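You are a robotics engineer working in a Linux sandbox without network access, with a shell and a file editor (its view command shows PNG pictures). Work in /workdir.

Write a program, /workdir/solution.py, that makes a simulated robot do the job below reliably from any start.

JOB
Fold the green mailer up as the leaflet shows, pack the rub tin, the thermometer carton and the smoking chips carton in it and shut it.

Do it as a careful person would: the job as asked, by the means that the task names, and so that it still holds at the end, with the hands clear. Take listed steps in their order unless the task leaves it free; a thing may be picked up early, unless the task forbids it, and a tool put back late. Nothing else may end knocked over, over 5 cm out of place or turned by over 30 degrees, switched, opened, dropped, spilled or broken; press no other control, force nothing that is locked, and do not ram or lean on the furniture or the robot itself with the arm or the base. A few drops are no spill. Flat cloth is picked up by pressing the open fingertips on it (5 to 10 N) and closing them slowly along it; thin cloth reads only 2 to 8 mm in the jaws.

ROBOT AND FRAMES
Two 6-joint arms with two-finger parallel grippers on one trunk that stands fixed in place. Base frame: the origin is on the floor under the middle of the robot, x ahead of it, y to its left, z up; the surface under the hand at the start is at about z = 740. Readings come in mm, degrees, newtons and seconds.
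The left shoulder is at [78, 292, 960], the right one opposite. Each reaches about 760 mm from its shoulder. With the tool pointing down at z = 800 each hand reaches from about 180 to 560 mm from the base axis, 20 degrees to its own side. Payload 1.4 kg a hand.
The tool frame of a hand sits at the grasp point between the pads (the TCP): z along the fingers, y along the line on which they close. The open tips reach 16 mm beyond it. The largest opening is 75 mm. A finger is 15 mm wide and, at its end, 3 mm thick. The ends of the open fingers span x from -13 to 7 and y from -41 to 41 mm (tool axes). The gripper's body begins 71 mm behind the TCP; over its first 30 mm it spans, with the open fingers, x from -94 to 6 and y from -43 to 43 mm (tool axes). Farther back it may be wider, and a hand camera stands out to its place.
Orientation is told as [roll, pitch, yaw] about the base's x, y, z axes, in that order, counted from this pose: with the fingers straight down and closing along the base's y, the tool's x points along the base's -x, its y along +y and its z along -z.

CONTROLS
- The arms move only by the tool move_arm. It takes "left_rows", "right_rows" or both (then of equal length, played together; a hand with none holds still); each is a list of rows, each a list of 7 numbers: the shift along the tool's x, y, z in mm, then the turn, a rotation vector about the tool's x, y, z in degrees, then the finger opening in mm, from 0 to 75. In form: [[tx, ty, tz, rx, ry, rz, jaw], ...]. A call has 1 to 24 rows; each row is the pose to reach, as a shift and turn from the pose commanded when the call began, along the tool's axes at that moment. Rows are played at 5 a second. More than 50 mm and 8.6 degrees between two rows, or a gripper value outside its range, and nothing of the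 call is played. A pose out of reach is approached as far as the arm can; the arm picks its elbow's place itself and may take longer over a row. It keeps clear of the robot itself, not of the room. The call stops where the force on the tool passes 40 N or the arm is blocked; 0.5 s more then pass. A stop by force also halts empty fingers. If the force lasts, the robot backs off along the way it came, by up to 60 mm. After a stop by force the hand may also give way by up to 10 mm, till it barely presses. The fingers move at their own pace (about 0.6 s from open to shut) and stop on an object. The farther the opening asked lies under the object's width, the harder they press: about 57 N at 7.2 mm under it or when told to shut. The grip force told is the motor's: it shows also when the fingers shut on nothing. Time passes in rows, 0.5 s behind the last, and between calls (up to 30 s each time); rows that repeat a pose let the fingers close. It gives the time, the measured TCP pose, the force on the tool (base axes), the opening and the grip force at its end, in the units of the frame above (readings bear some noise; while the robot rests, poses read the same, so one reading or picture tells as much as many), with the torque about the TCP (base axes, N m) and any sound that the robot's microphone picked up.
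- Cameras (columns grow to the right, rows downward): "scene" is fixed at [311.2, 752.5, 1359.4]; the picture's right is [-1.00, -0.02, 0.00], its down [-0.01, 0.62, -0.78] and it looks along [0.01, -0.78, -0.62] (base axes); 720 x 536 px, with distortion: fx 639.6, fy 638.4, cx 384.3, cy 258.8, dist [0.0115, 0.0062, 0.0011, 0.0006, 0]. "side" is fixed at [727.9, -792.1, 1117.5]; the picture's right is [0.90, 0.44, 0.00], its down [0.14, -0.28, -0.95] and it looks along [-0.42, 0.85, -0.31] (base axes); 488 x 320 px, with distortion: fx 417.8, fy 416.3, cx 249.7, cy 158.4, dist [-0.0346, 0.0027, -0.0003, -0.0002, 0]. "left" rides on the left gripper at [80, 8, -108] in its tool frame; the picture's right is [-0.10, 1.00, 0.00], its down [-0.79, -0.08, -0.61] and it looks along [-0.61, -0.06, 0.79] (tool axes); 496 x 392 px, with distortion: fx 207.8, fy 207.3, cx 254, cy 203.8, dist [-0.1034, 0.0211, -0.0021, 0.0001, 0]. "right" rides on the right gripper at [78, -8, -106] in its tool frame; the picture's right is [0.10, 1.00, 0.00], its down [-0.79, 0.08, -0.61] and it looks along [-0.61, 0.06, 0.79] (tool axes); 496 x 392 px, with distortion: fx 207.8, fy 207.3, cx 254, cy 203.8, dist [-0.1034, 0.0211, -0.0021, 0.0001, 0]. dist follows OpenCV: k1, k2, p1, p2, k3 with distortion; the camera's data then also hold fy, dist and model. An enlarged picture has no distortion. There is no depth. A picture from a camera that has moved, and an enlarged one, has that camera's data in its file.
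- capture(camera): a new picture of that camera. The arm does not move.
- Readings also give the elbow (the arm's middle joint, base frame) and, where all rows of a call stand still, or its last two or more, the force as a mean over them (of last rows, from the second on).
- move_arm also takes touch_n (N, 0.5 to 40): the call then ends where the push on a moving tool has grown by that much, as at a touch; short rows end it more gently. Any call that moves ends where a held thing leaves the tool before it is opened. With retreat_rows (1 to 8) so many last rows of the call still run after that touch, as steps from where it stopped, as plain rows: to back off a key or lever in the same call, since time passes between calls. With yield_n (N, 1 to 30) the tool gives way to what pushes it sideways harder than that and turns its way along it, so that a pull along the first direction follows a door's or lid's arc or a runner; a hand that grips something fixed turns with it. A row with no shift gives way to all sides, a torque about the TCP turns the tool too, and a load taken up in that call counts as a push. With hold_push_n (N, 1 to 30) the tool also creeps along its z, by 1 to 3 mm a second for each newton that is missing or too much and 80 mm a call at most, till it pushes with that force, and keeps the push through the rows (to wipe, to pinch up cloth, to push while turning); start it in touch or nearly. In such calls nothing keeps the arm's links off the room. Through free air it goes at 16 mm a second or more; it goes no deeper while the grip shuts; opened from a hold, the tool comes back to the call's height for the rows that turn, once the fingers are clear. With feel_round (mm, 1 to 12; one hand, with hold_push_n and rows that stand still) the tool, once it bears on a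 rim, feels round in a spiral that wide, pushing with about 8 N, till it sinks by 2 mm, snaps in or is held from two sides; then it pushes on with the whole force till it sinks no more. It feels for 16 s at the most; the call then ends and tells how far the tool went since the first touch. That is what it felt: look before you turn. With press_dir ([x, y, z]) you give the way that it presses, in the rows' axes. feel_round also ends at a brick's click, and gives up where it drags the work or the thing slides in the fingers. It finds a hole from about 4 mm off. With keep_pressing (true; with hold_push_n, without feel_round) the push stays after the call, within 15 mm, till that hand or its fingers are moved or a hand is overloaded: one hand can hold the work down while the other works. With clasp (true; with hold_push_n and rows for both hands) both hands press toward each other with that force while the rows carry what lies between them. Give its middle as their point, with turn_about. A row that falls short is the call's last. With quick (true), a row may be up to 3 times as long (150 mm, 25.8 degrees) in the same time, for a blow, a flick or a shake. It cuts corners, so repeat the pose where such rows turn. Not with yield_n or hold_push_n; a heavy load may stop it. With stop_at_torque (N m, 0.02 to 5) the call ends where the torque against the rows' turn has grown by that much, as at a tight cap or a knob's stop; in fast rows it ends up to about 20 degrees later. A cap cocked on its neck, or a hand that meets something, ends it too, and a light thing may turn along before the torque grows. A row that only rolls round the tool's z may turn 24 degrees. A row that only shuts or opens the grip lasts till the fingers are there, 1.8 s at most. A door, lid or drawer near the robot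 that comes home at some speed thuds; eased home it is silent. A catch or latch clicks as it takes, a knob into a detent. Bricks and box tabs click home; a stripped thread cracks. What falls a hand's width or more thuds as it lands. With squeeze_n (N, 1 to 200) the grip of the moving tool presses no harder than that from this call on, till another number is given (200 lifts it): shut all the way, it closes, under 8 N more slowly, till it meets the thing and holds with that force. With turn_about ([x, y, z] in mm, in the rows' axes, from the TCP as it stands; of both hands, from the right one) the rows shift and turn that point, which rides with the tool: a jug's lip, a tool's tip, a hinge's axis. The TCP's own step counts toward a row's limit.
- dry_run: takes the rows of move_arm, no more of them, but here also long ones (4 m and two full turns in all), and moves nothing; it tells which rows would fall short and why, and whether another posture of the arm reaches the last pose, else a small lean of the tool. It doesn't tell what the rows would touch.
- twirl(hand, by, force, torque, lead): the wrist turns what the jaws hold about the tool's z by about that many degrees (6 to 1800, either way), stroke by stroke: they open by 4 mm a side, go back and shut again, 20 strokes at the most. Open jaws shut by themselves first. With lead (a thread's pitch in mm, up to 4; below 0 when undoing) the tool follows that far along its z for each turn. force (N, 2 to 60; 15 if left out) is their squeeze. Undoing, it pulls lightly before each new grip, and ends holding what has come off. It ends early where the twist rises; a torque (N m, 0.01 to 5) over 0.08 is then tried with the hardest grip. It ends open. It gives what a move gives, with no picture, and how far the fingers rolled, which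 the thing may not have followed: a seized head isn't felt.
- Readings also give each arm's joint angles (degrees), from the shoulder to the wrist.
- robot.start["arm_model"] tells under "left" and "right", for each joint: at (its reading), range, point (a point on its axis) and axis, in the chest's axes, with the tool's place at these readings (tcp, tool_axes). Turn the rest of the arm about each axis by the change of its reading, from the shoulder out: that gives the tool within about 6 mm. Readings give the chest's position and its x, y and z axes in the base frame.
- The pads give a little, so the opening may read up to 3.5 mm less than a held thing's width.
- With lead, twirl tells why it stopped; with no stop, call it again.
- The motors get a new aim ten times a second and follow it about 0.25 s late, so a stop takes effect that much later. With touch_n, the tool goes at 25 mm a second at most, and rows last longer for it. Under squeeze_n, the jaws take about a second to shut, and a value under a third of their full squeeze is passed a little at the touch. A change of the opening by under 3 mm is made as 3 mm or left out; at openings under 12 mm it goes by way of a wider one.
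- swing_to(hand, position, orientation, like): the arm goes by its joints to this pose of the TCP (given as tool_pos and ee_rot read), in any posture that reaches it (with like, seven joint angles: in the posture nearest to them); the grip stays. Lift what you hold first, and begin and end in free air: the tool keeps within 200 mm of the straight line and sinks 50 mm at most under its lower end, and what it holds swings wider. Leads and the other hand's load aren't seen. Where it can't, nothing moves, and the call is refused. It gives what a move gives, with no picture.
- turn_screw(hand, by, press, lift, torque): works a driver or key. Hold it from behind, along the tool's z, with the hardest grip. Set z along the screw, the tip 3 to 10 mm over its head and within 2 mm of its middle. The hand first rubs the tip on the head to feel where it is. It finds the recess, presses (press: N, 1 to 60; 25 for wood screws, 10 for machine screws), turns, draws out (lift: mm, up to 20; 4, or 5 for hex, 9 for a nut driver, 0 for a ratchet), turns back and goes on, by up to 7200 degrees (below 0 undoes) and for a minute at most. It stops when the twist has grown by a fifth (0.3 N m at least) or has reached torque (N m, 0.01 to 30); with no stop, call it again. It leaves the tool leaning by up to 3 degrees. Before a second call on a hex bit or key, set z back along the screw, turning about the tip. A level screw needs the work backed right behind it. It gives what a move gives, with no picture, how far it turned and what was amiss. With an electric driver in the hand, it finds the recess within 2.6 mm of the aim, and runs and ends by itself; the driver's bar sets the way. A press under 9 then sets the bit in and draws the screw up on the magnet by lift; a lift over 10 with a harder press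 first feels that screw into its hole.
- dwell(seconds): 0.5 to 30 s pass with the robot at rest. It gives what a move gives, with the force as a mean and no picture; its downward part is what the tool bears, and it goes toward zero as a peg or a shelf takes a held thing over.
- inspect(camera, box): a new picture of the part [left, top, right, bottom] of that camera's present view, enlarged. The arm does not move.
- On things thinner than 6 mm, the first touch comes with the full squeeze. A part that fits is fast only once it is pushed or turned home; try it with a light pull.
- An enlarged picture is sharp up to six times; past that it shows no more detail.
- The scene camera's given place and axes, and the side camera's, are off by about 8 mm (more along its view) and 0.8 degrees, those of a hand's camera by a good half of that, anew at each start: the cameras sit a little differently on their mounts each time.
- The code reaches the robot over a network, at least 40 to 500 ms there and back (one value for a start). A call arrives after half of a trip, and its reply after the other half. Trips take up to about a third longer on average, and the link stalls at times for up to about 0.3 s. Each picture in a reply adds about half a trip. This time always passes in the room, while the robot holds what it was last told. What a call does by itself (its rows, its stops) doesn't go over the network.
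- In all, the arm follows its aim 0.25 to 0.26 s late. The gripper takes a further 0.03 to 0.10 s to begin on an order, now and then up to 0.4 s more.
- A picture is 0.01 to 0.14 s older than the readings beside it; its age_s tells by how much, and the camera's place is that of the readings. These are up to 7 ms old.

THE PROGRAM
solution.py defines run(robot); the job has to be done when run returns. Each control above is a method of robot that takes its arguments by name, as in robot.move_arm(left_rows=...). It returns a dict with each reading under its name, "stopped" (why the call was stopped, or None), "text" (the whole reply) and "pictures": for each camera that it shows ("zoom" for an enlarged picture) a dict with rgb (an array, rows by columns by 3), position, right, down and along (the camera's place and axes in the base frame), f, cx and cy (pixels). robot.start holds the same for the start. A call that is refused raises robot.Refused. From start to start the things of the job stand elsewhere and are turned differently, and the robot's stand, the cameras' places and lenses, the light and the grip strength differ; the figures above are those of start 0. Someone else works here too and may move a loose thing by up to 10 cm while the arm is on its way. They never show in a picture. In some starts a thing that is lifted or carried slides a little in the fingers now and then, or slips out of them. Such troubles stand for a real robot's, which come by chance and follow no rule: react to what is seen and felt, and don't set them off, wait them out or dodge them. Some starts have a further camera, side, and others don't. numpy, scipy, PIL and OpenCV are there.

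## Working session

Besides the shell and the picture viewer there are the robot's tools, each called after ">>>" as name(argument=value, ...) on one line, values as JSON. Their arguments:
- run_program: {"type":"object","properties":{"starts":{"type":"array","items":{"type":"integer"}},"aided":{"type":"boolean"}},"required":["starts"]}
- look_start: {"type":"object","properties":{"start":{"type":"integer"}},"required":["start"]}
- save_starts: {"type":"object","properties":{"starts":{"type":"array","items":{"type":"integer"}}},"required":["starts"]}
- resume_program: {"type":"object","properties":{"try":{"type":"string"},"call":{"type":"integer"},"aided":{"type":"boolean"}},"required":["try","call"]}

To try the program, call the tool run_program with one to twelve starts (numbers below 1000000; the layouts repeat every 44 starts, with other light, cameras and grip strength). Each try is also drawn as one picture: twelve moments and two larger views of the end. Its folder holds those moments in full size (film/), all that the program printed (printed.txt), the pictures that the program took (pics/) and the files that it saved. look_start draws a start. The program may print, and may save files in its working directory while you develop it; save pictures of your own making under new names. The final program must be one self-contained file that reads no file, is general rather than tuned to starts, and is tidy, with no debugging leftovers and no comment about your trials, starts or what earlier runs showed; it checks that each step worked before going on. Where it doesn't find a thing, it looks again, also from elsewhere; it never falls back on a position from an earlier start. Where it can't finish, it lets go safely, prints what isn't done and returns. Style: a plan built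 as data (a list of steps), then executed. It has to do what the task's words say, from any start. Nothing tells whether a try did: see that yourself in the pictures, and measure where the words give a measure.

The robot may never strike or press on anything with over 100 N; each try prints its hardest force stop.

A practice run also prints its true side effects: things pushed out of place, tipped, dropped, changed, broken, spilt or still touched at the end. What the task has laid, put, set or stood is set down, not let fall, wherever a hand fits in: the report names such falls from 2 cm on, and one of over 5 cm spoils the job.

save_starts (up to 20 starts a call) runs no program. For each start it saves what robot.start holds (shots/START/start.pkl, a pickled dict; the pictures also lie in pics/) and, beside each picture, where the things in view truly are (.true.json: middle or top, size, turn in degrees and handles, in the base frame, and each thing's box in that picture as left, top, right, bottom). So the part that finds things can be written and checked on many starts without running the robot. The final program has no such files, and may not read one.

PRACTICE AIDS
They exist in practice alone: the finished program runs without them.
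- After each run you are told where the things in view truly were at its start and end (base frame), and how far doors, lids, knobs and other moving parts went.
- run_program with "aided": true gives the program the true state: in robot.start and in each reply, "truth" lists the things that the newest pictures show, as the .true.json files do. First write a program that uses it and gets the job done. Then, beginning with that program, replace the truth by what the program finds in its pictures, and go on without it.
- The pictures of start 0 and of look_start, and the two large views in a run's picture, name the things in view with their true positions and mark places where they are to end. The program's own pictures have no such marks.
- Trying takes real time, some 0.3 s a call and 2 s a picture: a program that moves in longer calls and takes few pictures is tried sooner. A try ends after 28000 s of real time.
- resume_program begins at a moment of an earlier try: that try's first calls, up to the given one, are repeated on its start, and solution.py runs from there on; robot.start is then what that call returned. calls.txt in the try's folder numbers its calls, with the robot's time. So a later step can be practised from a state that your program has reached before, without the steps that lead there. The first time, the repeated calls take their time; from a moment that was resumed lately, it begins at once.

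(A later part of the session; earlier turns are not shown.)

```bash
cd /workdir && cat p/d_rig.py
```

```text
# ---------------------------------------------------------------- moving and looking

TIP = np.array([0.5, 0, 16.0])  # middle of the shut fingers' end, in the tool's frame
HEEL = np.array([6.5, 0, 16.0])  # its corner on the camera's side
PALM = np.array([6.0, 0, -60.0])  # the edge of the gripper's body between the fingers, on the camera's side
UP = np.array([0, 0, 1.0])


@dataclass
class Way:
    """A pose of the tool in the box's frame, with the force that it is to give at its point `at`."""
    T: np.ndarray
    force: np.ndarray = field(default_factory=lambda: np.zeros(3))
    at: np.ndarray = field(default_factory=TIP.copy)
    jaw: Optional[float] = None

    def moved(self, *by):
        return replace(self, T=shifted(self.T, by))

    def pressing(self, newtons):
        return replace(self, force=-newtons * UP)

    def opened(self, jaw):
        return replace(self, jaw=jaw)


def placed(point, R, at=TIP):
    """The tool with these axes and its point `at` on the given point."""
    return Way(pose(np.asarray(point, float) - R @ at, R), at=at)


def aimed(heading, tilt, spin):
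    """Tool axes: the fingers, spun about the vertical, tilt from straight down toward heading."""
    c, s = cs(heading)
    return rot((s, -c, 0), tilt) @ rot("z", spin) @ DOWN


def leaning(to_x, to_y, spin):
    """Tool axes: the fingers, spun about the vertical, lean toward +X and then toward +Y."""
    return rot("x", to_y) @ rot("y", -to_x) @ rot("z", spin) @ DOWN


def for_hand(hand, ways):
    """Ways written for the right hand, as this hand takes them."""
    if isinstance(ways, list):
        return [for_hand(hand, way) for way in ways]
    if hand == "right":
        return ways
    box, tool = np.diag([-1.0, 1, 1]), np.diag([1.0, -1, 1])
    return Way(pose(box @ ways.T[:3, 3], box @ ways.T[:3, :3] @ tool), box @ ways.force, tool @ ways.at, ways.jaw)


def poses_between(hand, start, end, step, turn):
    """The tool's poses on its way from start to end, no more than step and turn apart."""
    distance, angle = apart(start, end)
    first, q = inverse(hand, start), inverse(hand, end)
    change = np.zeros(6) if first is None or q is None else q - first
    long_way = abs(change[5]) > 110  # then the shortest turn may lead through the wrist's stop
    count = int(max(distance / step, (np.abs(change).sum() if long_way else angle) / turn,
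                    np.abs(change).max() / 10)) + 1
    poses = [(t, between(start, end, t)) for t in np.linspace(0, 1, count + 1)[1:]]
    return [pose(T[:3, 3], forward(hand, q - (1 - t) * change)[:3, :3]) if long_way else T for t, T in poses]


class Rig:
    """The robot, with what is known about its errors, the mailer and the things."""

    def __init__(self, robot):
        self.robot, self.reply = robot, robot.start
        pictures = robot.start["pictures"]
        self.sag = {hand: USUAL_SAG for hand in HANDS}
        self.mount = {hand: inv(read_pose(self.reply, hand)) @ told_pose(pictures[hand]) for hand in HANDS}
        self.drift = {hand: np.zeros(3) for hand in HANDS}
        self.fixed = {name: told_pose(p) for name, p in pictures.items() if name not in HANDS}
        self.fixed_slack = {name: (12, 1) for name in self.fixed}
        self.command = {hand: read_pose(self.reply, hand) for hand in HANDS}
        self.jaw = {hand: 75.0 for hand in HANDS}
        self.goal = {}
        self.box = on_table(400, 0, -90)
        self.angles = {}
        self.things = {}  # name: pose in the base frame
        self.packed = []
        self.begun = None  # the thing on its way into the box
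        self.held = None  # the name of the thing in the fingers, and the grasp on it
        self.free_from = None  # the x from which on the table bears a thing
        self.free_to = None  # the x up to which the table is clear of the leaflet
        self.clicks = 0
        self.clicks_before = {}  # side: the clicks that had been heard when work on it began

    def take(self, reply):
        self.reply = {**self.reply, **reply}
        self.clicks += "click" in reply["text"]

    def tool(self, hand):
        """The tool's true pose in the base frame, as well as it is known."""
        return shifted(forward(hand, read_joints(self.reply, hand) + self.sag[hand]), self.drift[hand])

    def now(self, hand):
        return Way(inv(self.box) @ self.tool(hand))

    def width(self, hand):
        return self.reply[hand + "_width"]

    def from_base(self, way):
        return replace(way, T=inv(self.box) @ way.T, force=way.force @ self.box[:3, :3])

    def joints_for(self, hand, way):
        """The joint command for a way. The joints are soft, so a force is asked for by overshooting."""
        T = shifted(self.box @ way.T, -self.drift[hand])
        q = inverse(hand, T)
        if q is None:
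            return None
        point, force = apply(T, way.at), self.box[:3, :3] @ way.force
        torques = [np.cross(axis, point - origin) @ force / 1000 for origin, axis in chain(hand, q)[1]]
        return q + np.degrees(torques / STIFFNESS) - self.sag[hand]

    def nearest_joints(self, hand, way):
        """The joint command for a way, with the tool tilted a little about its point where the arm needs that."""
        point = apply(way.T, way.at)
        for angle in range(0, 17, 2):
            tilts = [rot((*cs(heading), 0), angle) for heading in range(0, 360 if angle else 1, 45)]
            q = max((self.joints_for(hand, replace(way, T=turned(R, point) @ way.T)) for R in tilts), key=joint_room)
            if joint_room(q) >= 1:
                #D if angle: log("  tilted", hand, angle, ints(point))
                return q
        raise Trouble(f"the {hand} arm does not reach {np.round(apply(self.box, point))}")

    def rows_for(self, hand, ways, step, turn, jaw):
        start, opening, rows = self.command[hand], self.jaw[hand] if jaw is None else jaw, []
        for way in ways:
            end, last_opening = forward(hand, self.nearest_joints(hand, way)), opening if way.jaw is None else way.jaw
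            poses = poses_between(hand, start, end, step, turn)
            rows += zip(poses, np.linspace(opening, last_opening, len(poses) + 1)[1:])
            start, opening = end, last_opening
        self.goal[hand] = ways[-1]
        return rows

    def move(self, left=None, right=None, step=35, turn=7.5, jaw=None, hold=0, carrying=False, **options):
        """Takes the hands through their ways, and holds the last one for some rows."""
        paths = {hand: self.rows_for(hand, ways if isinstance(ways, list) else [ways], step, turn, jaw)
                 for hand, ways in (("left", left), ("right", right)) if ways is not None}
        length = max(map(len, paths.values())) + hold
        paths = {hand: rows + rows[-1:] * (length - len(rows)) for hand, rows in paths.items()}
        while paths:
            paths = self.play(paths, carrying, options)

    def play(self, paths, carrying, options):
        """Plays one call's worth of the paths and returns what is left of them."""
        rows = {}
        for hand, path in paths.items():
            steps = [(inv(self.command[hand]) @ T, jaw) for T, jaw in path[:24]]
            rows[hand + "_rows"] = [np.r_[T[:3, 3], rotvec(T[:3, :3]), np.clip(jaw, 0, 75)].tolist()
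                                    for T, jaw in steps]
        self.take(self.robot.move_arm(**rows, **options))
        for hand, path in paths.items():
            self.command[hand], self.jaw[hand] = path[:24][-1]
        cut = self.reply["stopped"]
        short = [line for line in self.reply["text"].split("\n") if "out of reach" in line]
        #D if cut or short: log("  STOP", (cut or short[0])[:200])
        if not cut:
            if any(float(mm) > 8 for line in short for mm in re.findall(r"short by ([\d.]+) mm", line)):
                raise Trouble(short[0])
            return {hand: path[24:] for hand, path in paths.items() if path[24:]}
        wanted, self.command = self.command, {hand: read_pose(self.reply, hand) for hand in HANDS}
        if carrying or "left the tool" not in cut:
            raise Trouble(cut)
        # Card that slides off a finger ends the call, too: both hands take up their paths again.
        length = len(next(iter(paths.values())))
        done = min(length - 1, int(cut.split("row ")[1].split()[0]))
        paths = {hand: paths.get(hand, [(wanted[hand], self.jaw[hand])] * length)[done:] for hand in HANDS}
        count = int(max(np.max(np.divide(apart(self.command[hand], path[0][0]), (15, 7)))
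                        for hand, path in paths.items())) + 1
        return {hand: [(between(self.command[hand], path[0][0], i / count), path[0][1])
                       for i in range(1, count)] + path for hand, path in paths.items()}

    def go(self, hand, ways, **options):
        self.move(**{hand: ways}, **options)

    def as_right(self, hand, ways, **options):
        self.go(hand, for_hand(hand, ways), **options)

    def both(self, ways, **options):
        self.move(left=for_hand("left", ways), right=ways, **options)

    def exactly(self, hand, way, axes=(1, 1, 1)):
        """Goes to a way in free air, and takes out what the joints' friction leaves of it."""
        extra = np.zeros(3)
        for gain in (1, 0.7, 0.7, 0):
            self.go(hand, way.moved(*extra), hold=2)
            error = (apply(self.now(hand).T, way.at) - apply(way.T, way.at)) * axes
            if np.linalg.norm(error) < 1:
                break
            extra = np.clip(extra - gain * error, [-12, -12, -5], 12)

    def settle(self, hand):
        """In free air the tool rests where it is told to; if it doesn't, the count of its command is off."""
        measured = read_pose(self.reply, hand)
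        distance, angle = apart(self.command[hand], measured)
        if distance > 9 or angle > 2.5:
            #D log("  settle", hand, round(distance, 1), round(angle, 1))
            self.command[hand] = measured

    def wait(self, seconds):
        self.take(self.robot.dwell(seconds=seconds))

    def view(self, camera, pivot=TIP):
        reply = self.robot.capture(camera=camera)
        picture = reply["pictures"][camera]
        if camera not in HANDS:
            return View(picture, self.fixed[camera], self.fixed_slack[camera], self.box[:3, 3], False)
        self.take(reply)
        T = self.tool(camera)
        return View(picture, T @ self.mount[camera], (2.5, 0.8), apply(T, pivot), True)

    def look(self, *cameras, pivot=TIP, slack=(8, 3), guesses=({},), earlier=(), **free):
        """Measures the mailer's place and the creases named in free, which are known to within their spread.

        The fit starts from each of the guesses (angles that differ from the expected) and keeps the best.
        It also uses the earlier views, if any are given.
        """
        self.drift.update({camera: np.zeros(3) for camera in cameras if camera in HANDS})
        views = [self.view(camera, pivot) for camera in cameras]

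        def best_fit(views, box, slack):
            fits = [fit_mailer([*views, *earlier], box, {**self.angles, **guess}, free, slack) for guess in guesses]
            return max(fits, key=lambda fit: fit.score)

        fit = best_fit(views, self.box, slack)
        #D seen(self, cameras, views, fit, free)
        if not fit.sound:
            more = [camera for camera in (*self.fixed, *HANDS) if camera not in cameras]
            cameras, views = [*cameras, *more], views + [self.view(camera) for camera in more]
            fit = best_fit(views, self.box, slack)
            for reach, turn in ((140, 30), (280, 180)):
                found = best_fit(views, search_mailer(views, self.box, self.angles, reach, turn), (20, 6))
                fit = max(fit, found, key=lambda f: f.score)
                #D seen(self, cameras, views, fit, free)
                if fit.sound:
                    break
            else:
                raise Trouble("the mailer does not look as expected")
        self.box, self.angles = fit.box, fit.angles
        for camera, view, move in zip(cameras, views, fit.camera_moves):
            if camera in HANDS:
                self.drift[camera] = self.drift[camera] + apply(move, view.pivot) - view.pivot
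        return fit


def from_shoulder(hand, point):
    """Distance and heading from the arm's first joint to a point of the base frame."""
    x, y = point[0] - 60, point[1] - 300 * HANDS[hand]
    return np.hypot(x, y), np.degrees(np.arctan2(y, x))


def reaching(rig, hand, point, tilt=0.0, turn=0.0, spin=0.0):
    """A way to a point of the base frame, tilted away from the shoulder as far as the reach needs."""
    heading = from_shoulder(hand, point)[1]
    for more in range(0, 45, 3):
        way = rig.from_base(placed(point, aimed(heading + turn * (1 - more / 60), tilt + more, heading + spin)))
        if joint_room(rig.joints_for(hand, way)) > 6:
            break
    return way


def turn_of(box):
    """By how much the box is turned to the left from facing the robot."""
    return wrapped(yaw_of(box) + 90)


def raise_hands(rig, *hands, tilt=0):
    """High over the table's sides, from where the cameras overlook it."""
    rig.move(**{hand: rig.from_base(placed([320 + 2 * tilt, 230 * HANDS[hand], TABLE + 250], aimed(0, tilt, 0)))
                for hand in hands}, hold=4, step=45)
    for hand in hands:
        rig.settle(hand)


def park(rig, *hands):
    """Beside the box, where the hands are out of each other's way and their cameras see it; above it if it is turned."""
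    if abs(turn_of(rig.box)) > 15:
        raise_hands(rig, *hands)
        return
    way = placed([185, -40, 150], leaning(-15, 0, 160), HEEL)
    rig.move(**{hand: for_hand(hand, way) for hand in hands}, hold=4)
    for hand in hands:
        rig.settle(hand)


def lift(rig, *hands, up=70):
    """Takes the force off and rises."""
    ways = {hand: rig.goal[hand].pressing(0).opened(None) for hand in hands}
    rig.move(**{hand: way.moved(0, 0, 8) for hand, way in ways.items()}, step=12)
    rig.move(**{hand: way.moved(0, 0, up) for hand, way in ways.items()})


def press(rig, newtons, **ways):
    """Comes down on the ways from above, and presses on them."""
    rig.move(**{hand: [way.moved(0, 0, 55), way.moved(0, 0, 4)] for hand, way in ways.items()}, hold=1)
    rig.move(**{hand: way.pressing(4) for hand, way in ways.items()}, step=4)
    rig.move(**{hand: way.pressing(newtons) for hand, way in ways.items()}, step=10, hold=1)


def drag(rig, newtons, **ways):
    """Presses the fingertips on their first ways and pulls them through the others; tells where they got to.

    A fingertip that is held back digs in, so the pull is raised until it keeps up.
    """
    tips = {hand: np.array([apply(way.T, TIP) for way in path]) for hand, path in ways.items()}
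    pull, last = dict.fromkeys(ways, 0.65 * newtons), len(next(iter(ways.values()))) - 1
    press(rig, newtons, **{hand: path[0] for hand, path in ways.items()})
    index, stuck = 1, 0
    while index <= last and stuck < 6:
        steps = {hand: tips[hand][index] - tips[hand][index - 1] for hand in ways}
        heading = {hand: step / max(5, np.linalg.norm(step)) for hand, step in steps.items()}
        rig.move(**{hand: replace(path[index], force=pull[hand] * heading[hand] - newtons * UP)
                    for hand, path in ways.items()}, step=20, hold=1)
        lag = {hand: (tips[hand][index] - apply(rig.now(hand).T, TIP)) @ heading[hand] for hand in ways}
        for hand in ways:
            pull[hand] = np.clip(pull[hand] + np.clip(0.1 * lag[hand], -1.5, 1.3), 1, 2 * newtons)
        index, stuck = (index + 1, 0) if max(lag.values()) < (11 if index < last else 4) else (index, stuck + 1)
        #D if stuck > 2 or index > last: trace(rig, f"drag {index}/{last} {stuck} {ints(pull.values())}", *ways)
    ends = {hand: rig.now(hand) for hand in ways}
    rig.move(**{hand: way.pressing(3) for hand, way in ends.items()}, step=10)
    return {hand: apply(rig.box @ way.T, TIP) for hand, way in ends.items()}


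def let_go(rig):
    """Takes the hands off whatever they touch, along the fingers and upward."""
    for hand in HANDS:
        here = rig.now(hand)
        back = here.moved(*(-50 * here.T[:3, 2]))
        for ways in ([here.opened(min(75, rig.width(hand) + 14))] * 3, [back], [back.moved(0, 0, 70)]):
            with suppress(Trouble, rig.robot.Refused):
                if here.T[2, 3] < 230:
                    rig.go(hand, ways, step=15)
```

```bash
cd /workdir && cat p/f_fold.py | sed -n 1,600p
```

```text
# ---------------------------------------------------------------- bringing the mailer to its place

# Places for the box's middle: the best x for the arms, and the depth needed between it and the leaflet.
FLAT_PLACE, BACK_PLACE, FRONT_PLACE, WORK_PLACE = (372, 315), (378, 240), (441, 0), (430, 0)


def place_for(rig, place, turn=0):
    return on_table(min(place[0], rig.free_to - place[1]), 0, turn - 90)


def is_at(rig, goal, distance, angle):
    return all(np.less(apart(rig.box, goal), (distance, angle)))


def sliding_path(rig, goal):
    """Places of the blank from here to the goal, turning about its middle and keeping off the leaflet."""
    start, end = apply(rig.box, BLANK_MIDDLE), apply(goal, BLANK_MIDDLE)
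    turn = wrapped(yaw_of(goal) - yaw_of(rig.box))
    limit = max(rig.free_to - 15, *(apply(B, BLANK_RIM)[:, 0].max() for B in (rig.box, goal)))
    count = int(max(np.linalg.norm(end - start) / 14, abs(turn) / 4)) + 1
    path = []
    for t in np.linspace(0, 1, count + 1):
        B = pose(start + t * (end - start), rot("z", yaw_of(rig.box) + t * turn)) @ pose(-BLANK_MIDDLE, np.eye(3))
        path.append(shifted(B, [min(0, limit - apply(B, BLANK_RIM)[:, 0].max()), 0, 0]))
    return path


def sliding_tilt(hand, point):
    return np.clip((from_shoulder(hand, point)[0] - 400) / 5, 0, 35)


def sliding_axes(rig, hand, point):
    """The hand leans off the walls once they stand, and else as its reach needs."""
    if walls_begun(rig):
        return aimed(-115 * HANDS[hand], 33, -90 * HANDS[hand])
    return aimed(from_shoulder(hand, point)[1], sliding_tilt(hand, point), 0)


def walls_begun(rig):
    return max(rig.angles.get("front", 0), rig.angles.get("back", 0)) > 5


def can_slide_at(rig, hand, point):
    """The hand keeps off the robot's shelf, within its reach and out of the other one's side."""
    nearest = 212 if walls_begun(rig) else 285 + 1.3 * sliding_tilt(hand, point)
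    return point[0] > nearest and from_shoulder(hand, point)[0] < 585 and HANDS[hand] * point[1] > -110


def choose_stroke(rig, path):
    """The two points of the blank that the hands can take farthest along the path, and how far that is."""
    if walls_begun(rig):
        spots = np.array([(-210, 0, 5.0), (210, 0, 5.0)])
    else:
        outline = BLANK.astype(np.float32)
        spots = np.array([(x, y, 5.0) for x in np.arange(-210.0, 211, 35) for y in np.arange(-90.0, 270, 30)
                          if cv2.pointPolygonTest(outline, (x, y), True) > 27])
    places = np.array([apply(B, spots) for B in path[:17]])
    fine = {hand: np.array([[can_slide_at(rig, hand, point) for point in points] for points in places])
            for hand in HANDS}
    gap = places[:, :, None, 1] - places[:, None, :, 1]
    steps = np.cumprod(fine["left"][:, :, None] & fine["right"][:, None] & (gap > 150), 0).sum(0)
    off_middle = np.linalg.norm((spots[:, None] + spots) / 2 - BLANK_MIDDLE, axis=2)
    merit = 100 * steps + np.minimum(gap[0], 260) / 4 - off_middle / 4
    left, right = np.unravel_index(merit.argmax(), merit.shape)
    return {"left": places[:steps[left, right], left], "right": places[:steps[left, right], right]}


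def carried_along(before, after):
    """The motion on the table that takes a pair of points to another."""
    (x0, y0, _), (x1, y1, _) = before[1] - before[0], after[1] - after[0]
    R = rot("z", np.degrees(np.arctan2(y1, x1) - np.arctan2(y0, x0)))
    return pose((np.mean(after, 0) - R @ np.mean(before, 0)) * [1, 1, 0], R)


def slide(rig, place):
    """Slides and turns the blank under a fingertip of each hand to its place for the next fold."""
    goal = place_for(rig, place)
    for _ in range(16):
        rig.look(*HANDS, "scene", slack=(15, 5), **{name: 3 for name in ("front", "back") if name in rig.angles})
        if is_at(rig, goal, 11, 3.5):
            return
        path = sliding_path(rig, goal)
        tracks = choose_stroke(rig, path)
        if len(tracks["left"]) < 2:
            raise Trouble("the hands do not reach the blank")
        ways = {hand: [rig.from_base(placed(point, sliding_axes(rig, hand, point))) for point in track]
                for hand, track in tracks.items()}
        rig.move(**{hand: way[0].moved(0, 0, 110) for hand, way in ways.items()}, jaw=0, squeeze_n=20)
        ends = drag(rig, 7.5, **ways)
        lift(rig, *HANDS, up=110)
        rig.move(**rig.goal, jaw=75, hold=3)
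        rig.box = carried_along([tracks[hand][0] for hand in HANDS], [ends[hand] for hand in HANDS]) @ rig.box
    raise Trouble("the blank does not slide to its place")


# ---------------------------------------------------------------- the front and the back wall

ACROSS_FLAP = np.array([[0, 0, -1.0], [-1, 0, 0], [0, 1, 0]])  # fingers in a panel's plane, from its right


def on_flap(angles, flap, x, y, slant, back_off=0.0):
    """The fingers on both faces of a flap, reaching in from the right at a slant."""
    F = frames(angles)[flap]
    R = F[:3, :3] @ rot("z", slant) @ ACROSS_FLAP
    return placed(apply(F, [x, y, 1.5]) - back_off * R[:, 2], R)


@dataclass
class Handle:
    """The light flap by which a flat wall is taken off the table, and how the right hand works on it."""
    flap: str
    crease: float  # X of its crease
    edge: tuple  # the middle of its outer edge
    lean: float  # of the hand that pinches it up
    roll: float
    slant: float  # of the hand that grips it


HANDLES = {"back": Handle("right_wing", 82, (144.2, 182), lean=30, roll=30, slant=-8),
           "front": Handle("right_front_ear", 90, (137.5, -82), lean=18, roll=25, slant=-29)}


def hold_flat(rig):
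    """The left hand holds the blank's left side down with both fingertips."""
    press(rig, 26, left=placed([-215, 0, 5], leaning(33, 0, 0), HEEL).opened(66))


def let_flat_go(rig):
    lift(rig, "left")
    park(rig, "left")


def follow_hold(rig, hand_before, box_before):
    """The blank goes where the soft arm that holds it gives way to."""
    hand = rig.tool("left")
    R = rot("z", 1.15 * rotvec(hand[:3, :3] @ hand_before[:3, :3].T)[2])
    x, y, _ = apply(hand, HEEL) + R @ (box_before[:3, 3] - apply(hand_before, HEEL))
    rig.box = pose([x, y, TABLE], R @ box_before[:3, :3])


def pinch_up(rig, handle):
    """Bends a flat flap up: one fingertip presses beside its crease, the other bears on its edge, and the hand rolls."""
    outer, inner = np.array([6.5, -37.5, 16]), np.array([6.5, 39, 16])

    def axes(roll):
        return rot("y", -roll) @ leaning(0, handle.lean, 90) @ rot("z", 4)

    def over(height):
        return placed([*handle.edge, height], axes(-5), outer).moved(3, 0, 0)

    def rolled(roll, newtons, outer_share=0.0, inward=0.0):
        return replace(placed([*foot, 5], axes(roll), inner), force=np.array([-inward, 0, -newtons]),
                       at=inner + outer_share * (outer - inner))

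    def slope(way):
        return np.degrees(np.arcsin(way.T[2, :3] @ (outer - inner) / 76.5))

    rig.go("right", [over(70), over(14)], jaw=75, hold=3)
    rig.look("right", pivot=outer, slack=(10, 3))
    rig.exactly("right", over(8), axes=(1, 1, 0))
    rig.go("right", over(0).pressing(2), step=4, hold=1)
    rig.go("right", replace(over(0).moved(-3, 0, 0), force=np.array([-4.5, 0, -2])), step=4, hold=2)
    foot = apply(rig.now("right").T, inner)[:2]
    rig.go("right", [rolled(-3, newtons, 0.5, 2) for newtons in (4, 12)], step=4, hold=1)
    level = slope(rig.now("right")) - slope(rolled(0, 0))
    rig.go("right", rolled(level, 25, 0.11), step=10, hold=2)
    rig.go("right", rig.goal["right"], jaw=handle.edge[0] - handle.crease - 12, squeeze_n=6, hold=3)
    rig.go("right", [rolled(level + roll, 24) for roll in np.linspace(3, handle.roll, 6)], hold=1)
    #D trace(rig, "pinched", "right")
    rig.go("right", rolled(level + handle.roll, 6), jaw=75, hold=1)
    rig.go("right", rolled(level + handle.roll - 4, 0).moved(10, 0, 25), step=15)


def lift_wall(rig, wall):
    """Slides a finger under the wall's bent flap, grips the flap and swings the wall up by it."""
    handle = HANDLES[wall]

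    def at(angle, back_off=0.0):
        return on_flap({wall: angle, handle.flap: 30}, handle.flap, handle.crease + 24, handle.edge[1],
                       handle.slant, back_off)

    low = at(0).moved(0, 0, 6)  # the lower of the parted fingers skims the table
    rig.go("right", [low.moved(65, 0, 80), low.moved(55, 0, 12)], jaw=36, hold=3)
    rig.look("right", slack=(8, 3), **{handle.flap: 4})
    rig.exactly("right", low.moved(50, 0, 2))
    rig.go("right", [low.moved(30, 0, 0), low.moved(-8, 0, 0), at(0).moved(-4, 0, 0).opened(22)], step=10, hold=1)
    #D trace(rig, "under", "right")
    rig.go("right", at(0), jaw=0, squeeze_n=30, hold=4)
    #D trace(rig, "gripped", "right")
    rig.go("right", [replace(at(angle), force=on_panel({wall: angle}, wall, 0, 0)[1])
                     for angle in np.linspace(0, 56, 11)[1:]], hold=2)
    #D trace(rig, "lifted", "right")
    rig.go("right", [at(angle) for angle in np.linspace(56, 20, 6)[1:]])
    rig.go("right", at(20), jaw=36, hold=2)
    rig.go("right", [at(20, 45), at(20, 45).moved(25, 0, 60)])
    rig.angles.update({wall: 16, handle.flap: 12})


def start_wall(rig, wall):
    """Gives a flat wall its first bend, so that a finger can get behind it. The left hand stays on the blank."""
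    handle = HANDLES[wall]
    park(rig, *HANDS)
    if rig.angles.get(wall, 0) < 8:
        rig.look(*HANDS, back=3, lid=2)
    hold_flat(rig)
    for _ in range(7):
        rig.look("right", "scene", guesses=({}, {wall: 0}, {wall: 25}), lid=3, **{"back": 3, wall: 8, handle.flap: 8})
        if rig.angles[wall] > 8:
            return
        if rig.angles[handle.flap] < 6:
            pinch_up(rig, handle)
            rig.angles[handle.flap] = 6
        else:
            lift_wall(rig, wall)
        park(rig, "right")
    raise Trouble(f"the {wall} wall does not come off the table")


def behind_lid(angle, radius=195, x=52):
    """The shut fingers, reaching in from the right, behind the back wall and lid at this angle."""
    heading, tilt, spin = keyed(angle, [(13, 155, 60, 75), (70, 162, 60, 90), (90, 165, 60, 110),
                                        (130, 171, 45, 150), (170, 178, 30, 178)])
    c, s = cs(angle)
    R = aimed(heading, tilt, spin)
    gap = 6 + 22 * max(0, -R[:, 2] @ [0, -s, c]) / abs(R[0, 2])
    return placed([x, 51.5 + radius * c + gap * s, max(7, 1.5 + radius * s - gap * c)], R)


def lid_elevation(rig):
    """The angle about the back crease at which the lid's flap is, sag included."""
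    _, y, z = on_panel(rig.angles, "tuck", 0, 246.5)[0]
    return np.degrees(np.arctan2(z, y - 51.5))


def look_behind_lid(rig):
    elevation = lid_elevation(rig)
    rig.go("right", [placed([190, 110, 80 + elevation], aimed(160, 60, 75)),
                     behind_lid(max(10, elevation - 5), x=150)], jaw=0, squeeze_n=20, hold=3)
    back = rig.angles["back"]
    rig.look("right", "scene", guesses=({}, {"back": back - 8}, {"back": back + 8}), back=6, lid=3, tuck=2)


def swing_lid(rig, top):
    """Swings the back wall up by a finger behind the lid's flap."""
    before = rig.tool("left"), rig.box
    start = max(2.5, lid_elevation(rig) - 10)
    rig.go("right", [behind_lid(start + 3.5, x=105), behind_lid(start, x=100), behind_lid(start, x=60)], step=12)
    angles = np.arange(top, start + 4, -7)[::-1]
    for part in np.array_split(angles, len(angles) // 7 + 1):
        rig.go("right", [behind_lid(a, x=np.interp(a, [10, 40], [60, 48])) for a in part], step=20, hold=1)
        follow_hold(rig, *before)
    #D trace(rig, "swung", "right")


def start_back_wall(rig):
    """Bends the back wall half way up, which takes the lid well off the table."""
    start_wall(rig, "back")
    look_behind_lid(rig)
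    swing_lid(rig, 120)
    rig.go("right", [behind_lid(a, x=48) for a in range(110, 45, -10)] + [behind_lid(48, x=175)], step=25)
    park(rig, "right")
    rig.look("right", "scene", guesses=({"back": 52}, {"back": 35}, {}), back=10, lid=4, tuck=2, right_wing=5)
    if rig.angles["back"] < 35:
        raise Trouble("the back wall fell back")
    let_flat_go(rig)


def start_front_wall(rig):
    start_wall(rig, "front")
    let_flat_go(rig)


def bear_down(rig, s, effort):
    """Overbends the back (s = 1) or front wall (s = -1) under the finger, since the crease springs back.

    The effort is the angle to go to; what it has over 170 degrees is made up by holding on for longer.
    """
    start = rig.now("right")
    origin = apply(start.T, HEEL)
    radius = np.hypot(s * origin[1] - 51.5, origin[2] - 1.5)
    for force in np.arange(4, 27, 1.5):
        _, y, z = apply(rig.now("right").T, HEEL)
        angle = np.degrees(np.arctan2(max(0, z - 1.5), s * y - 51.5))
        if angle > min(effort, 173) - 1.5:
            break
        along, across = cs(min(158, angle + 4, effort - 4))
        push = np.array([0, -0.7 * s * across, along])
        point = [origin[0], s * (51.5 + radius * along), 1.5 + radius * across]
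        rig.go("right", replace(placed(point, start.T[:3, :3], HEEL), force=force * push / np.linalg.norm(push)),
               step=8, hold=1)
    rig.wait(np.clip(1.5 * (effort - angle), 1, 30))
    #D trace(rig, f"bear {effort:.0f} a={angle:.0f} f={force}", "right")
    rig.go("right", rig.now("right"), step=10)


def set_wall(rig, wall, overbend, upright):
    """Overbends a wall, a little more each time, until it stands by itself at the angle upright."""
    park(rig, *HANDS)
    rig.look(*HANDS, "scene", guesses=({}, {wall: 55}, {wall: 80}), front=5, back=5, lid=3)
    if rig.angles[wall] > upright - 3:
        return
    hold_flat(rig)
    ears = {f"{side}_{wall}_ear": 10 for side in HANDS}
    guesses = [{wall: angle, **dict.fromkeys(ears, bend)}
               for angle, bend in ((80, -10), (90, -25), (100, -45), (55, 0))]
    effort = 155
    for _ in range(6):
        overbend(rig, effort)
        park(rig, "right")
        rig.look("right", "scene", guesses=guesses, lid=4, **{"front": 3, "back": 3, wall: 8}, **ears)
        if rig.angles[wall] > upright - 3:
            break
        effort += min(20, (upright - rig.angles[wall]) / 0.6)
    let_flat_go(rig)
    if rig.angles[wall] < upright - 8:
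        raise Trouble(f"the {wall} wall does not stay up")


def overbend_back(rig, effort):
    look_behind_lid(rig)
    swing_lid(rig, 130)
    rig.go("right", [behind_lid(128, 160, 48), behind_lid(130, 125, 45), behind_lid(135, 80, 40)], step=15, hold=1)
    bear_down(rig, 1, effort)
    rig.go("right", [behind_lid(a, 90, 45) for a in (140, 125, 110)]
           + [behind_lid(100, 150), behind_lid(90), behind_lid(75), behind_lid(75, x=175)], step=25)


def before_front(angle, push=0.0):
    """The fingers against the front wall's edge, and from 65 degrees on against its face."""
    c, s = cs(angle)
    outward, normal = np.array([0, -c, s]), np.array([0, s, c])
    over = 15 * np.clip((angle - 65) / 15, 0, 1)
    way = placed(np.array([-10, -51.5, 1.5]) + (71.5 - over) * outward - 1.5 * normal,
                 leaning(-28, np.interp(angle, [10, 90], [22, 15]), 180), np.array([3, -3.8, 2 + over]))
    return replace(way, force=push * normal - np.interp(angle, [30, 70], [1.5, 0]) * outward)


def overbend_front(rig, effort):
    def apart_from_wall():
        return before_front(np.clip(rig.angles["front"], 17, 60)).pressing(0).moved(0, -16, -2)

    rig.go("right", [apart_from_wall().moved(40, -10, 90), apart_from_wall().moved(0, 0, 20)],
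           jaw=0, squeeze_n=20, hold=3)
    rig.look("right", front=2, back=3)
    rig.exactly("right", apart_from_wall())
    start = rig.angles["front"]
    rig.go("right", [before_front(a, np.clip(0.5 + 0.1 * (a - start), 0, 3.4))
                     for a in np.arange(130, np.clip(start, 15, 60), -6)[::-1]], step=10, hold=1)
    bear_down(rig, -1, effort)
    rig.go("right", [before_front(a).pressing(0) for a in np.linspace(135, 70, 6)], step=15)
    rig.go("right", placed([60, -85, 120], leaning(-28, 15, 180), HEEL))


# ---------------------------------------------------------------- the ears and the side walls

def on_front_wall(rig, angle, lean=0):
    """The fingers stay above the things in the box, and the wrist beside the lid's flap once that is bent."""
    x, tilt = (40, 52) if rig.angles.get("tuck", 0) > 20 else (50, 30)
    point = on_panel({"front": angle}, "front", x, -105 if rig.packed else -98, 1.5)[0]
    return placed(point, leaning(-tilt, max(lean, 90 - angle), 180))


def clamp_front(rig, hand, newtons, turn=0):
    """Grips the front wall upright, brings the box to the working place by it, and holds it down."""
    way, upright = on_front_wall(rig, rig.angles["front"]), on_front_wall(rig, 90)
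    shy = on_front_wall(rig, rig.angles["front"], lean=9)  # the wrist comes down in front of the lid, not on it
    rig.as_right(hand, [shy.moved(0, 0, 60), shy, way], jaw=28 if rig.packed else 40, hold=1)
    rig.as_right(hand, way, jaw=0, squeeze_n=25, hold=3)
    rig.as_right(hand, upright, step=6)
    rig.angles["front"] = 90
    if not is_at(rig, place_for(rig, WORK_PLACE, turn), 8, 2.5):
        start, rig.box = rig.box, place_for(rig, WORK_PLACE, turn)
        way = for_hand(hand, upright)
        rig.go(hand, [replace(way, T=inv(rig.box) @ between(start, rig.box, t) @ way.T) for t in (0.25, 0.5, 0.75, 1)],
               step=10, turn=3, hold=2)
    rig.as_right(hand, upright.pressing(newtons), step=6, hold=1)


def unclamp(rig, hand):
    here = rig.now(hand)
    rig.go(hand, [rig.goal[hand].pressing(0)], step=8)
    rig.go(hand, rig.goal[hand], jaw=24 if rig.packed else 30, hold=2)
    rig.go(hand, rig.goal[hand].moved(*(-45 * here.T[:3, 2] + 35 * UP)))
    park(rig, hand)


def centre_box(rig, turn=0):
    """Brings the box to the working place, turned to the left by this angle, unless it is there."""
    for _ in range(5):
        if is_at(rig, place_for(rig, WORK_PLACE, turn), 20, 6):
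            return
        now = turn_of(rig.box)
        goal = 0 if now * turn < 0 and abs(now) > 15 else turn
        hand = "left" if now + goal > 15 else "right"
        park(rig, *HANDS)
        clamp_front(rig, hand, 0, goal)
        unclamp(rig, hand)
        look_at_box(rig, front=3)
    raise Trouble("the box does not slide to its place")


def against_ear(wall, wall_angle, angle, push=0.0, gap=0.0, radius=38):
    """The shut fingers low on the outer face of a right ear."""
    if wall == "back":
        y, downward = 78, push * np.interp(angle, [30, 90], [0, 0.3])
        R = aimed(*keyed(angle, [(0, 178, 58, 100), (70, 165, 57, 80), (170, 130, 56, 48)]))
    else:
        y, downward = -69.5, 0
        R = aimed(*keyed(angle, [(0, 120, 32, 18), (70, 150, 26, 18), (170, 200, 20, 18)]))
    ear = f"right_{wall}_ear"
    point, normal = on_panel({wall: wall_angle, ear: angle}, ear, 90 + radius, y)
    facing = np.tanh(3 * normal @ R)
    way = placed(point - gap * normal, R, np.array([0.5 + 6 * facing[0], 3.3 * facing[1], 17.5]))
    return replace(way, force=push * normal - downward * UP)


def push_ear(rig, hand, wall):
    """Pushes an ear round nearly flat onto its wall; it springs back to a right angle."""
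    ear, wall_angle = f"{hand}_{wall}_ear", rig.angles[wall]
    start = rig.angles[ear] - (0 if rig.angles[ear] < 10 else 10)

    def at(angle, **options):
        pushed_back = np.interp(angle, [60, 120, 170], [0, 9, 13]) * (wall == "back")
        return against_ear(wall, np.interp(angle, [0, 60], [wall_angle, 88]) - pushed_back, angle, **options)

    if wall == "back":
        before = [placed([200, 20, 90], aimed(165, 45, 85)), at(min(start, 0), gap=18, radius=80).moved(0, 0, 10)]
        after = placed([160, 5, 40], aimed(165, 55, 80))
    else:
        before = [placed([170, -50, 100], aimed(150, 25, 30)), at(min(start, 0), gap=18).moved(0, 0, 55)]
        after = at(62, gap=3).moved(0, 0, 70)
    rig.as_right(hand, before + [at(min(start, 0), gap=18)], jaw=0, squeeze_n=20, hold=1)
    rig.as_right(hand, [at(a, push=np.interp(a, [100, 150], [2.3, 3]) * (a >= start))
                        for a in np.arange(168, min(start, 0) - 5, -10)[::-1]], step=10, hold=2)
    #D trace(rig, "ear", hand)
    rig.as_right(hand, [at(a) for a in np.linspace(168, 70, 7)], step=15)
    rig.as_right(hand, after)
    rig.angles[ear] = 86


def fold_ears(rig, hand):
    """Folds in both ears of one side while the other hand holds the front wall."""
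    holder = OTHER[hand]
    park(rig, *HANDS)
    rig.look(*HANDS, front=4, back=4, lid=3)
    clamp_front(rig, holder, 18)
    ears = {wall: f"{hand}_{wall}_ear" for wall in ("back", "front")}
    guesses = [{ear: angle for ear in ears.values()} for angle in (-10, -35)] + [{}]
    for _ in range(4):
        rig.look(hand, guesses=guesses, back=5, lid=3, **{ear: 10 for ear in ears.values()})
        open_ears = [wall for wall, ear in ears.items() if rig.angles[ear] < 68]
        if not open_ears:
            unclamp(rig, holder)
            return
        guesses = [{}] + [{ears[wall]: rig.angles[ears[wall]]} for wall in open_ears]
        for wall in open_ears:
            push_ear(rig, hand, wall)
        park(rig, hand)
    raise Trouble(f"the {hand} ears do not stay in")


def straighten_back(rig):
    """Where work on its ears has left the back wall leaning out, a finger behind the lid brings it upright."""
    park(rig, *HANDS)
    for top in (106, 112, 118, None):
        rig.look(*HANDS, "scene", guesses=({}, {"back": 80}, {"back": 68}), front=3, back=6, lid=3)
        if rig.angles["back"] > (86 if top else 82):
            return
        if top is None:
            raise Trouble("the back wall does not stay upright")
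        clamp_front(rig, "left", 16)
        start = lid_elevation(rig) - 10
        rig.go("right", [behind_lid(start, x=170), behind_lid(start, x=55)], jaw=0, squeeze_n=20)
        rig.go("right", [behind_lid(angle) for angle in np.linspace(start, top, 7)], step=20, hold=5)
        #D trace(rig, "nudged", "right")
        rig.go("right", [behind_lid(95), behind_lid(80), behind_lid(80, x=175)], step=25)
        park(rig, "right")
        unclamp(rig, "left")
        rig.angles["back"] = 90


# stage: outer wall's angle, inner wall's bend, place of the finger on it, the hand's two leans, opening
ROLL = [(0, 5, 4, 49, 60, 0, 0), (1, 16, 12, 49, 58, 0, 0), (2, 35, 15, 49, 52, 6, 0),
        (3, 60, 15, 48, 42, 15, 0), (4, 86, 17, 48, 32, 25, 40), (5, 90, 52, 48, 24, 32, 72),
        (6, 90, 92, 49, 16, 32, 0), (7, 90, 120, 51, 7, 32, 0), (8, 90, 145, 53, 0, 32, 0),
        (9, 90, 165, 55, -5, 32, 0), (10, 90, 180, 57, -7, 32, 0)]


def rolling(stage):
    """The leading finger carries the inner wall up and over; the trailing one then backs the outer wall."""
    outer, bend, radius, tilt, lean, jaw = keyed(stage, ROLL)

    def direction(angle):
        return np.array([cs(angle)[0], 0, cs(angle)[1]])

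    along, normal = direction(outer + bend), direction(outer + bend + 90)
    point = np.array([93.2, -5, 1.5]) + 71.1 * direction(outer) + 7 * direction(outer + bend / 3) + radius * along
    point -= normal * (1.5 + (69.3 - radius) * np.tan(np.radians(max(0, 90 - tilt - outer - bend))))
    if stage > 5:
        span = 94.7 + np.interp(stage, [5, 6, 7], [30, 4, -2]) - point[0]
        c, s = cs(tilt)
        jaw = min(72, span / c if tilt > 0 else span * c - (72 - point[2]) * s)
    R = rot("y", tilt) @ leaning(0, lean, 90)
    at = np.array([np.interp(stage, [1, 4], [0.5, 5]), jaw / 2 + 1.7 + 1.7 * np.tanh(3 * normal @ R[:, 1]), 17.5])
    if stage <= 6:
        force = np.interp(stage, [3, 5], [1.6, 2.5]) * normal + np.interp(stage, [2, 3, 5, 6], [-1.5, 0, 0, 1]) * along
    else:
        force = np.array([np.interp(stage, [6, 8], [-1, 0]), 0, -3.5])
    return replace(placed(point, R, at), force=force, jaw=jaw)


def get_under_side(rig, hand):
    """The holding hand tips the box, so that this hand's fingers can slide under the flat side."""
    holder = OTHER[hand]
    edge = np.array([-93.0 * HANDS[holder], 0, 0])
    level = replace(rig.now(holder), T=rig.goal[holder].T)

    def tipped(angle):
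        return replace(level, T=turned(rot("y", -angle * HANDS[holder]), edge) @ level.T)

    def flat_hand(x, z):
        return placed([x, 0, z], rot("z", -10) @ leaning(-60, 0, 90))

    rig.go(holder, [level, tipped(4.5), tipped(9)], step=8)
    rig.as_right(hand, [flat_hand(275, 90), flat_hand(265, 12)], jaw=0, squeeze_n=40, hold=1)
    #D trace(rig, "tipped", hand)
    rig.as_right(hand, flat_hand(220, 9), step=15, hold=1)
    held = replace(level, at=apply(inv(level.T), edge + [0, -50, 0]))
    rig.go(holder, [tipped(4.5), level, held.pressing(14)], step=8, hold=1)


def take_curled_side(rig, hand, outer, bend):
    """Takes a side that has sprung back between the fingers and stands it up. Gives the stage of the roll."""
    stage = np.interp(bend - 12, [key[2] for key in ROLL[6:]], [key[0] for key in ROLL[6:]])
    way = rolling(stage).pressing(0)

    def at(angle):
        return replace(way, T=turned(rot("y", 90 - angle), np.array([93.2, 0, 1.5])) @ way.T)

    wide = at(outer).opened(min(75, way.jaw + 24))
    rig.as_right(hand, [wide.moved(*(-100 * wide.T[:3, 2])), wide], step=20, hold=1)
    rig.as_right(hand, [at(angle) for angle in np.linspace(outer, 90, 6)], step=10, hold=1)
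    return stage


def astride_side(height):
    """The fingers slant down both faces of the rolled side, with the edge of the palm this high over its ridge."""
    return placed([89.5, -30, 75 + height], rot("y", -3) @ leaning(0, 44, 90), PALM)


def seat_tab(rig, hand):
    """Squeezes the rolled side flat, which takes its tab to the slot, and presses it home with the palm."""
    rig.as_right(hand, astride_side(8), step=5)
    for squeeze, push in ((14, 19), (22, 23), (30, 26)):
        rig.as_right(hand, astride_side(0).pressing(2), step=5, hold=1)
        rig.go(hand, rig.goal[hand], jaw=0, squeeze_n=squeeze, hold=6)
        #D trace(rig, f"seat s{squeeze}", hand)
        rig.as_right(hand, astride_side(0).pressing(push), step=5, hold=1)
        rig.go(hand, rig.goal[hand], jaw=15, hold=4)
        #D trace(rig, f"seat p{push}", hand)
        if rig.clicks > rig.clicks_before[hand]:
            break
    rig.as_right(hand, astride_side(0), step=8)
    rig.go(hand, rig.goal[hand], jaw=40, hold=2)
    rig.as_right(hand, astride_side(85).moved(0, -30, 0))


def roll_side(rig, hand):
    """Raises a side's outer wall and rolls its inner wall over the ears, till the tab sits in its slot."""
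    holder = OTHER[hand]
    outer, ridge, inner = creases = [f"{hand}_{part}" for part in ("outer", "ridge", "inner")]
    shapes = [dict(zip(creases, angles))
              for angles in ((90, 82, 98), (0, 0, 0), (45, 10, 10), (35, 50, 60), (55, 40, 70))]
    if hand in rig.clicks_before:
        park(rig, *HANDS)
        rig.look(*HANDS, "scene", guesses=[{**shape, "back": back} for shape in shapes for back in (90, 72)],
                 front=4, back=6, lid=3, **dict.fromkeys(creases, 10))
    if rig.clicks == rig.clicks_before.setdefault(hand, rig.clicks):
        straighten_back(rig)
        clamp_front(rig, holder, 14)
        rig.look(hand, slack=(6, 3), front=2, back=2, **dict.fromkeys(creases, 3))
        stage = 0
        if rig.angles[ridge] + rig.angles[inner] > 60:
            stage = take_curled_side(rig, hand, rig.angles[outer], rig.angles[ridge] + rig.angles[inner])
        else:
            get_under_side(rig, hand)
        for part in np.array_split(np.linspace(stage, 10, 31)[1:], 3):
            rig.as_right(hand, [rolling(stage) for stage in part], step=14, hold=1)
            #D trace(rig, f"roll {part[-1]:.0f}", hand)
        seat_tab(rig, hand)
        park(rig, hand)
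        unclamp(rig, holder)
    if rig.clicks == rig.clicks_before[hand]:
        raise Trouble(f"the {hand} side did not lock")
    rig.angles.update(shapes[0])
```

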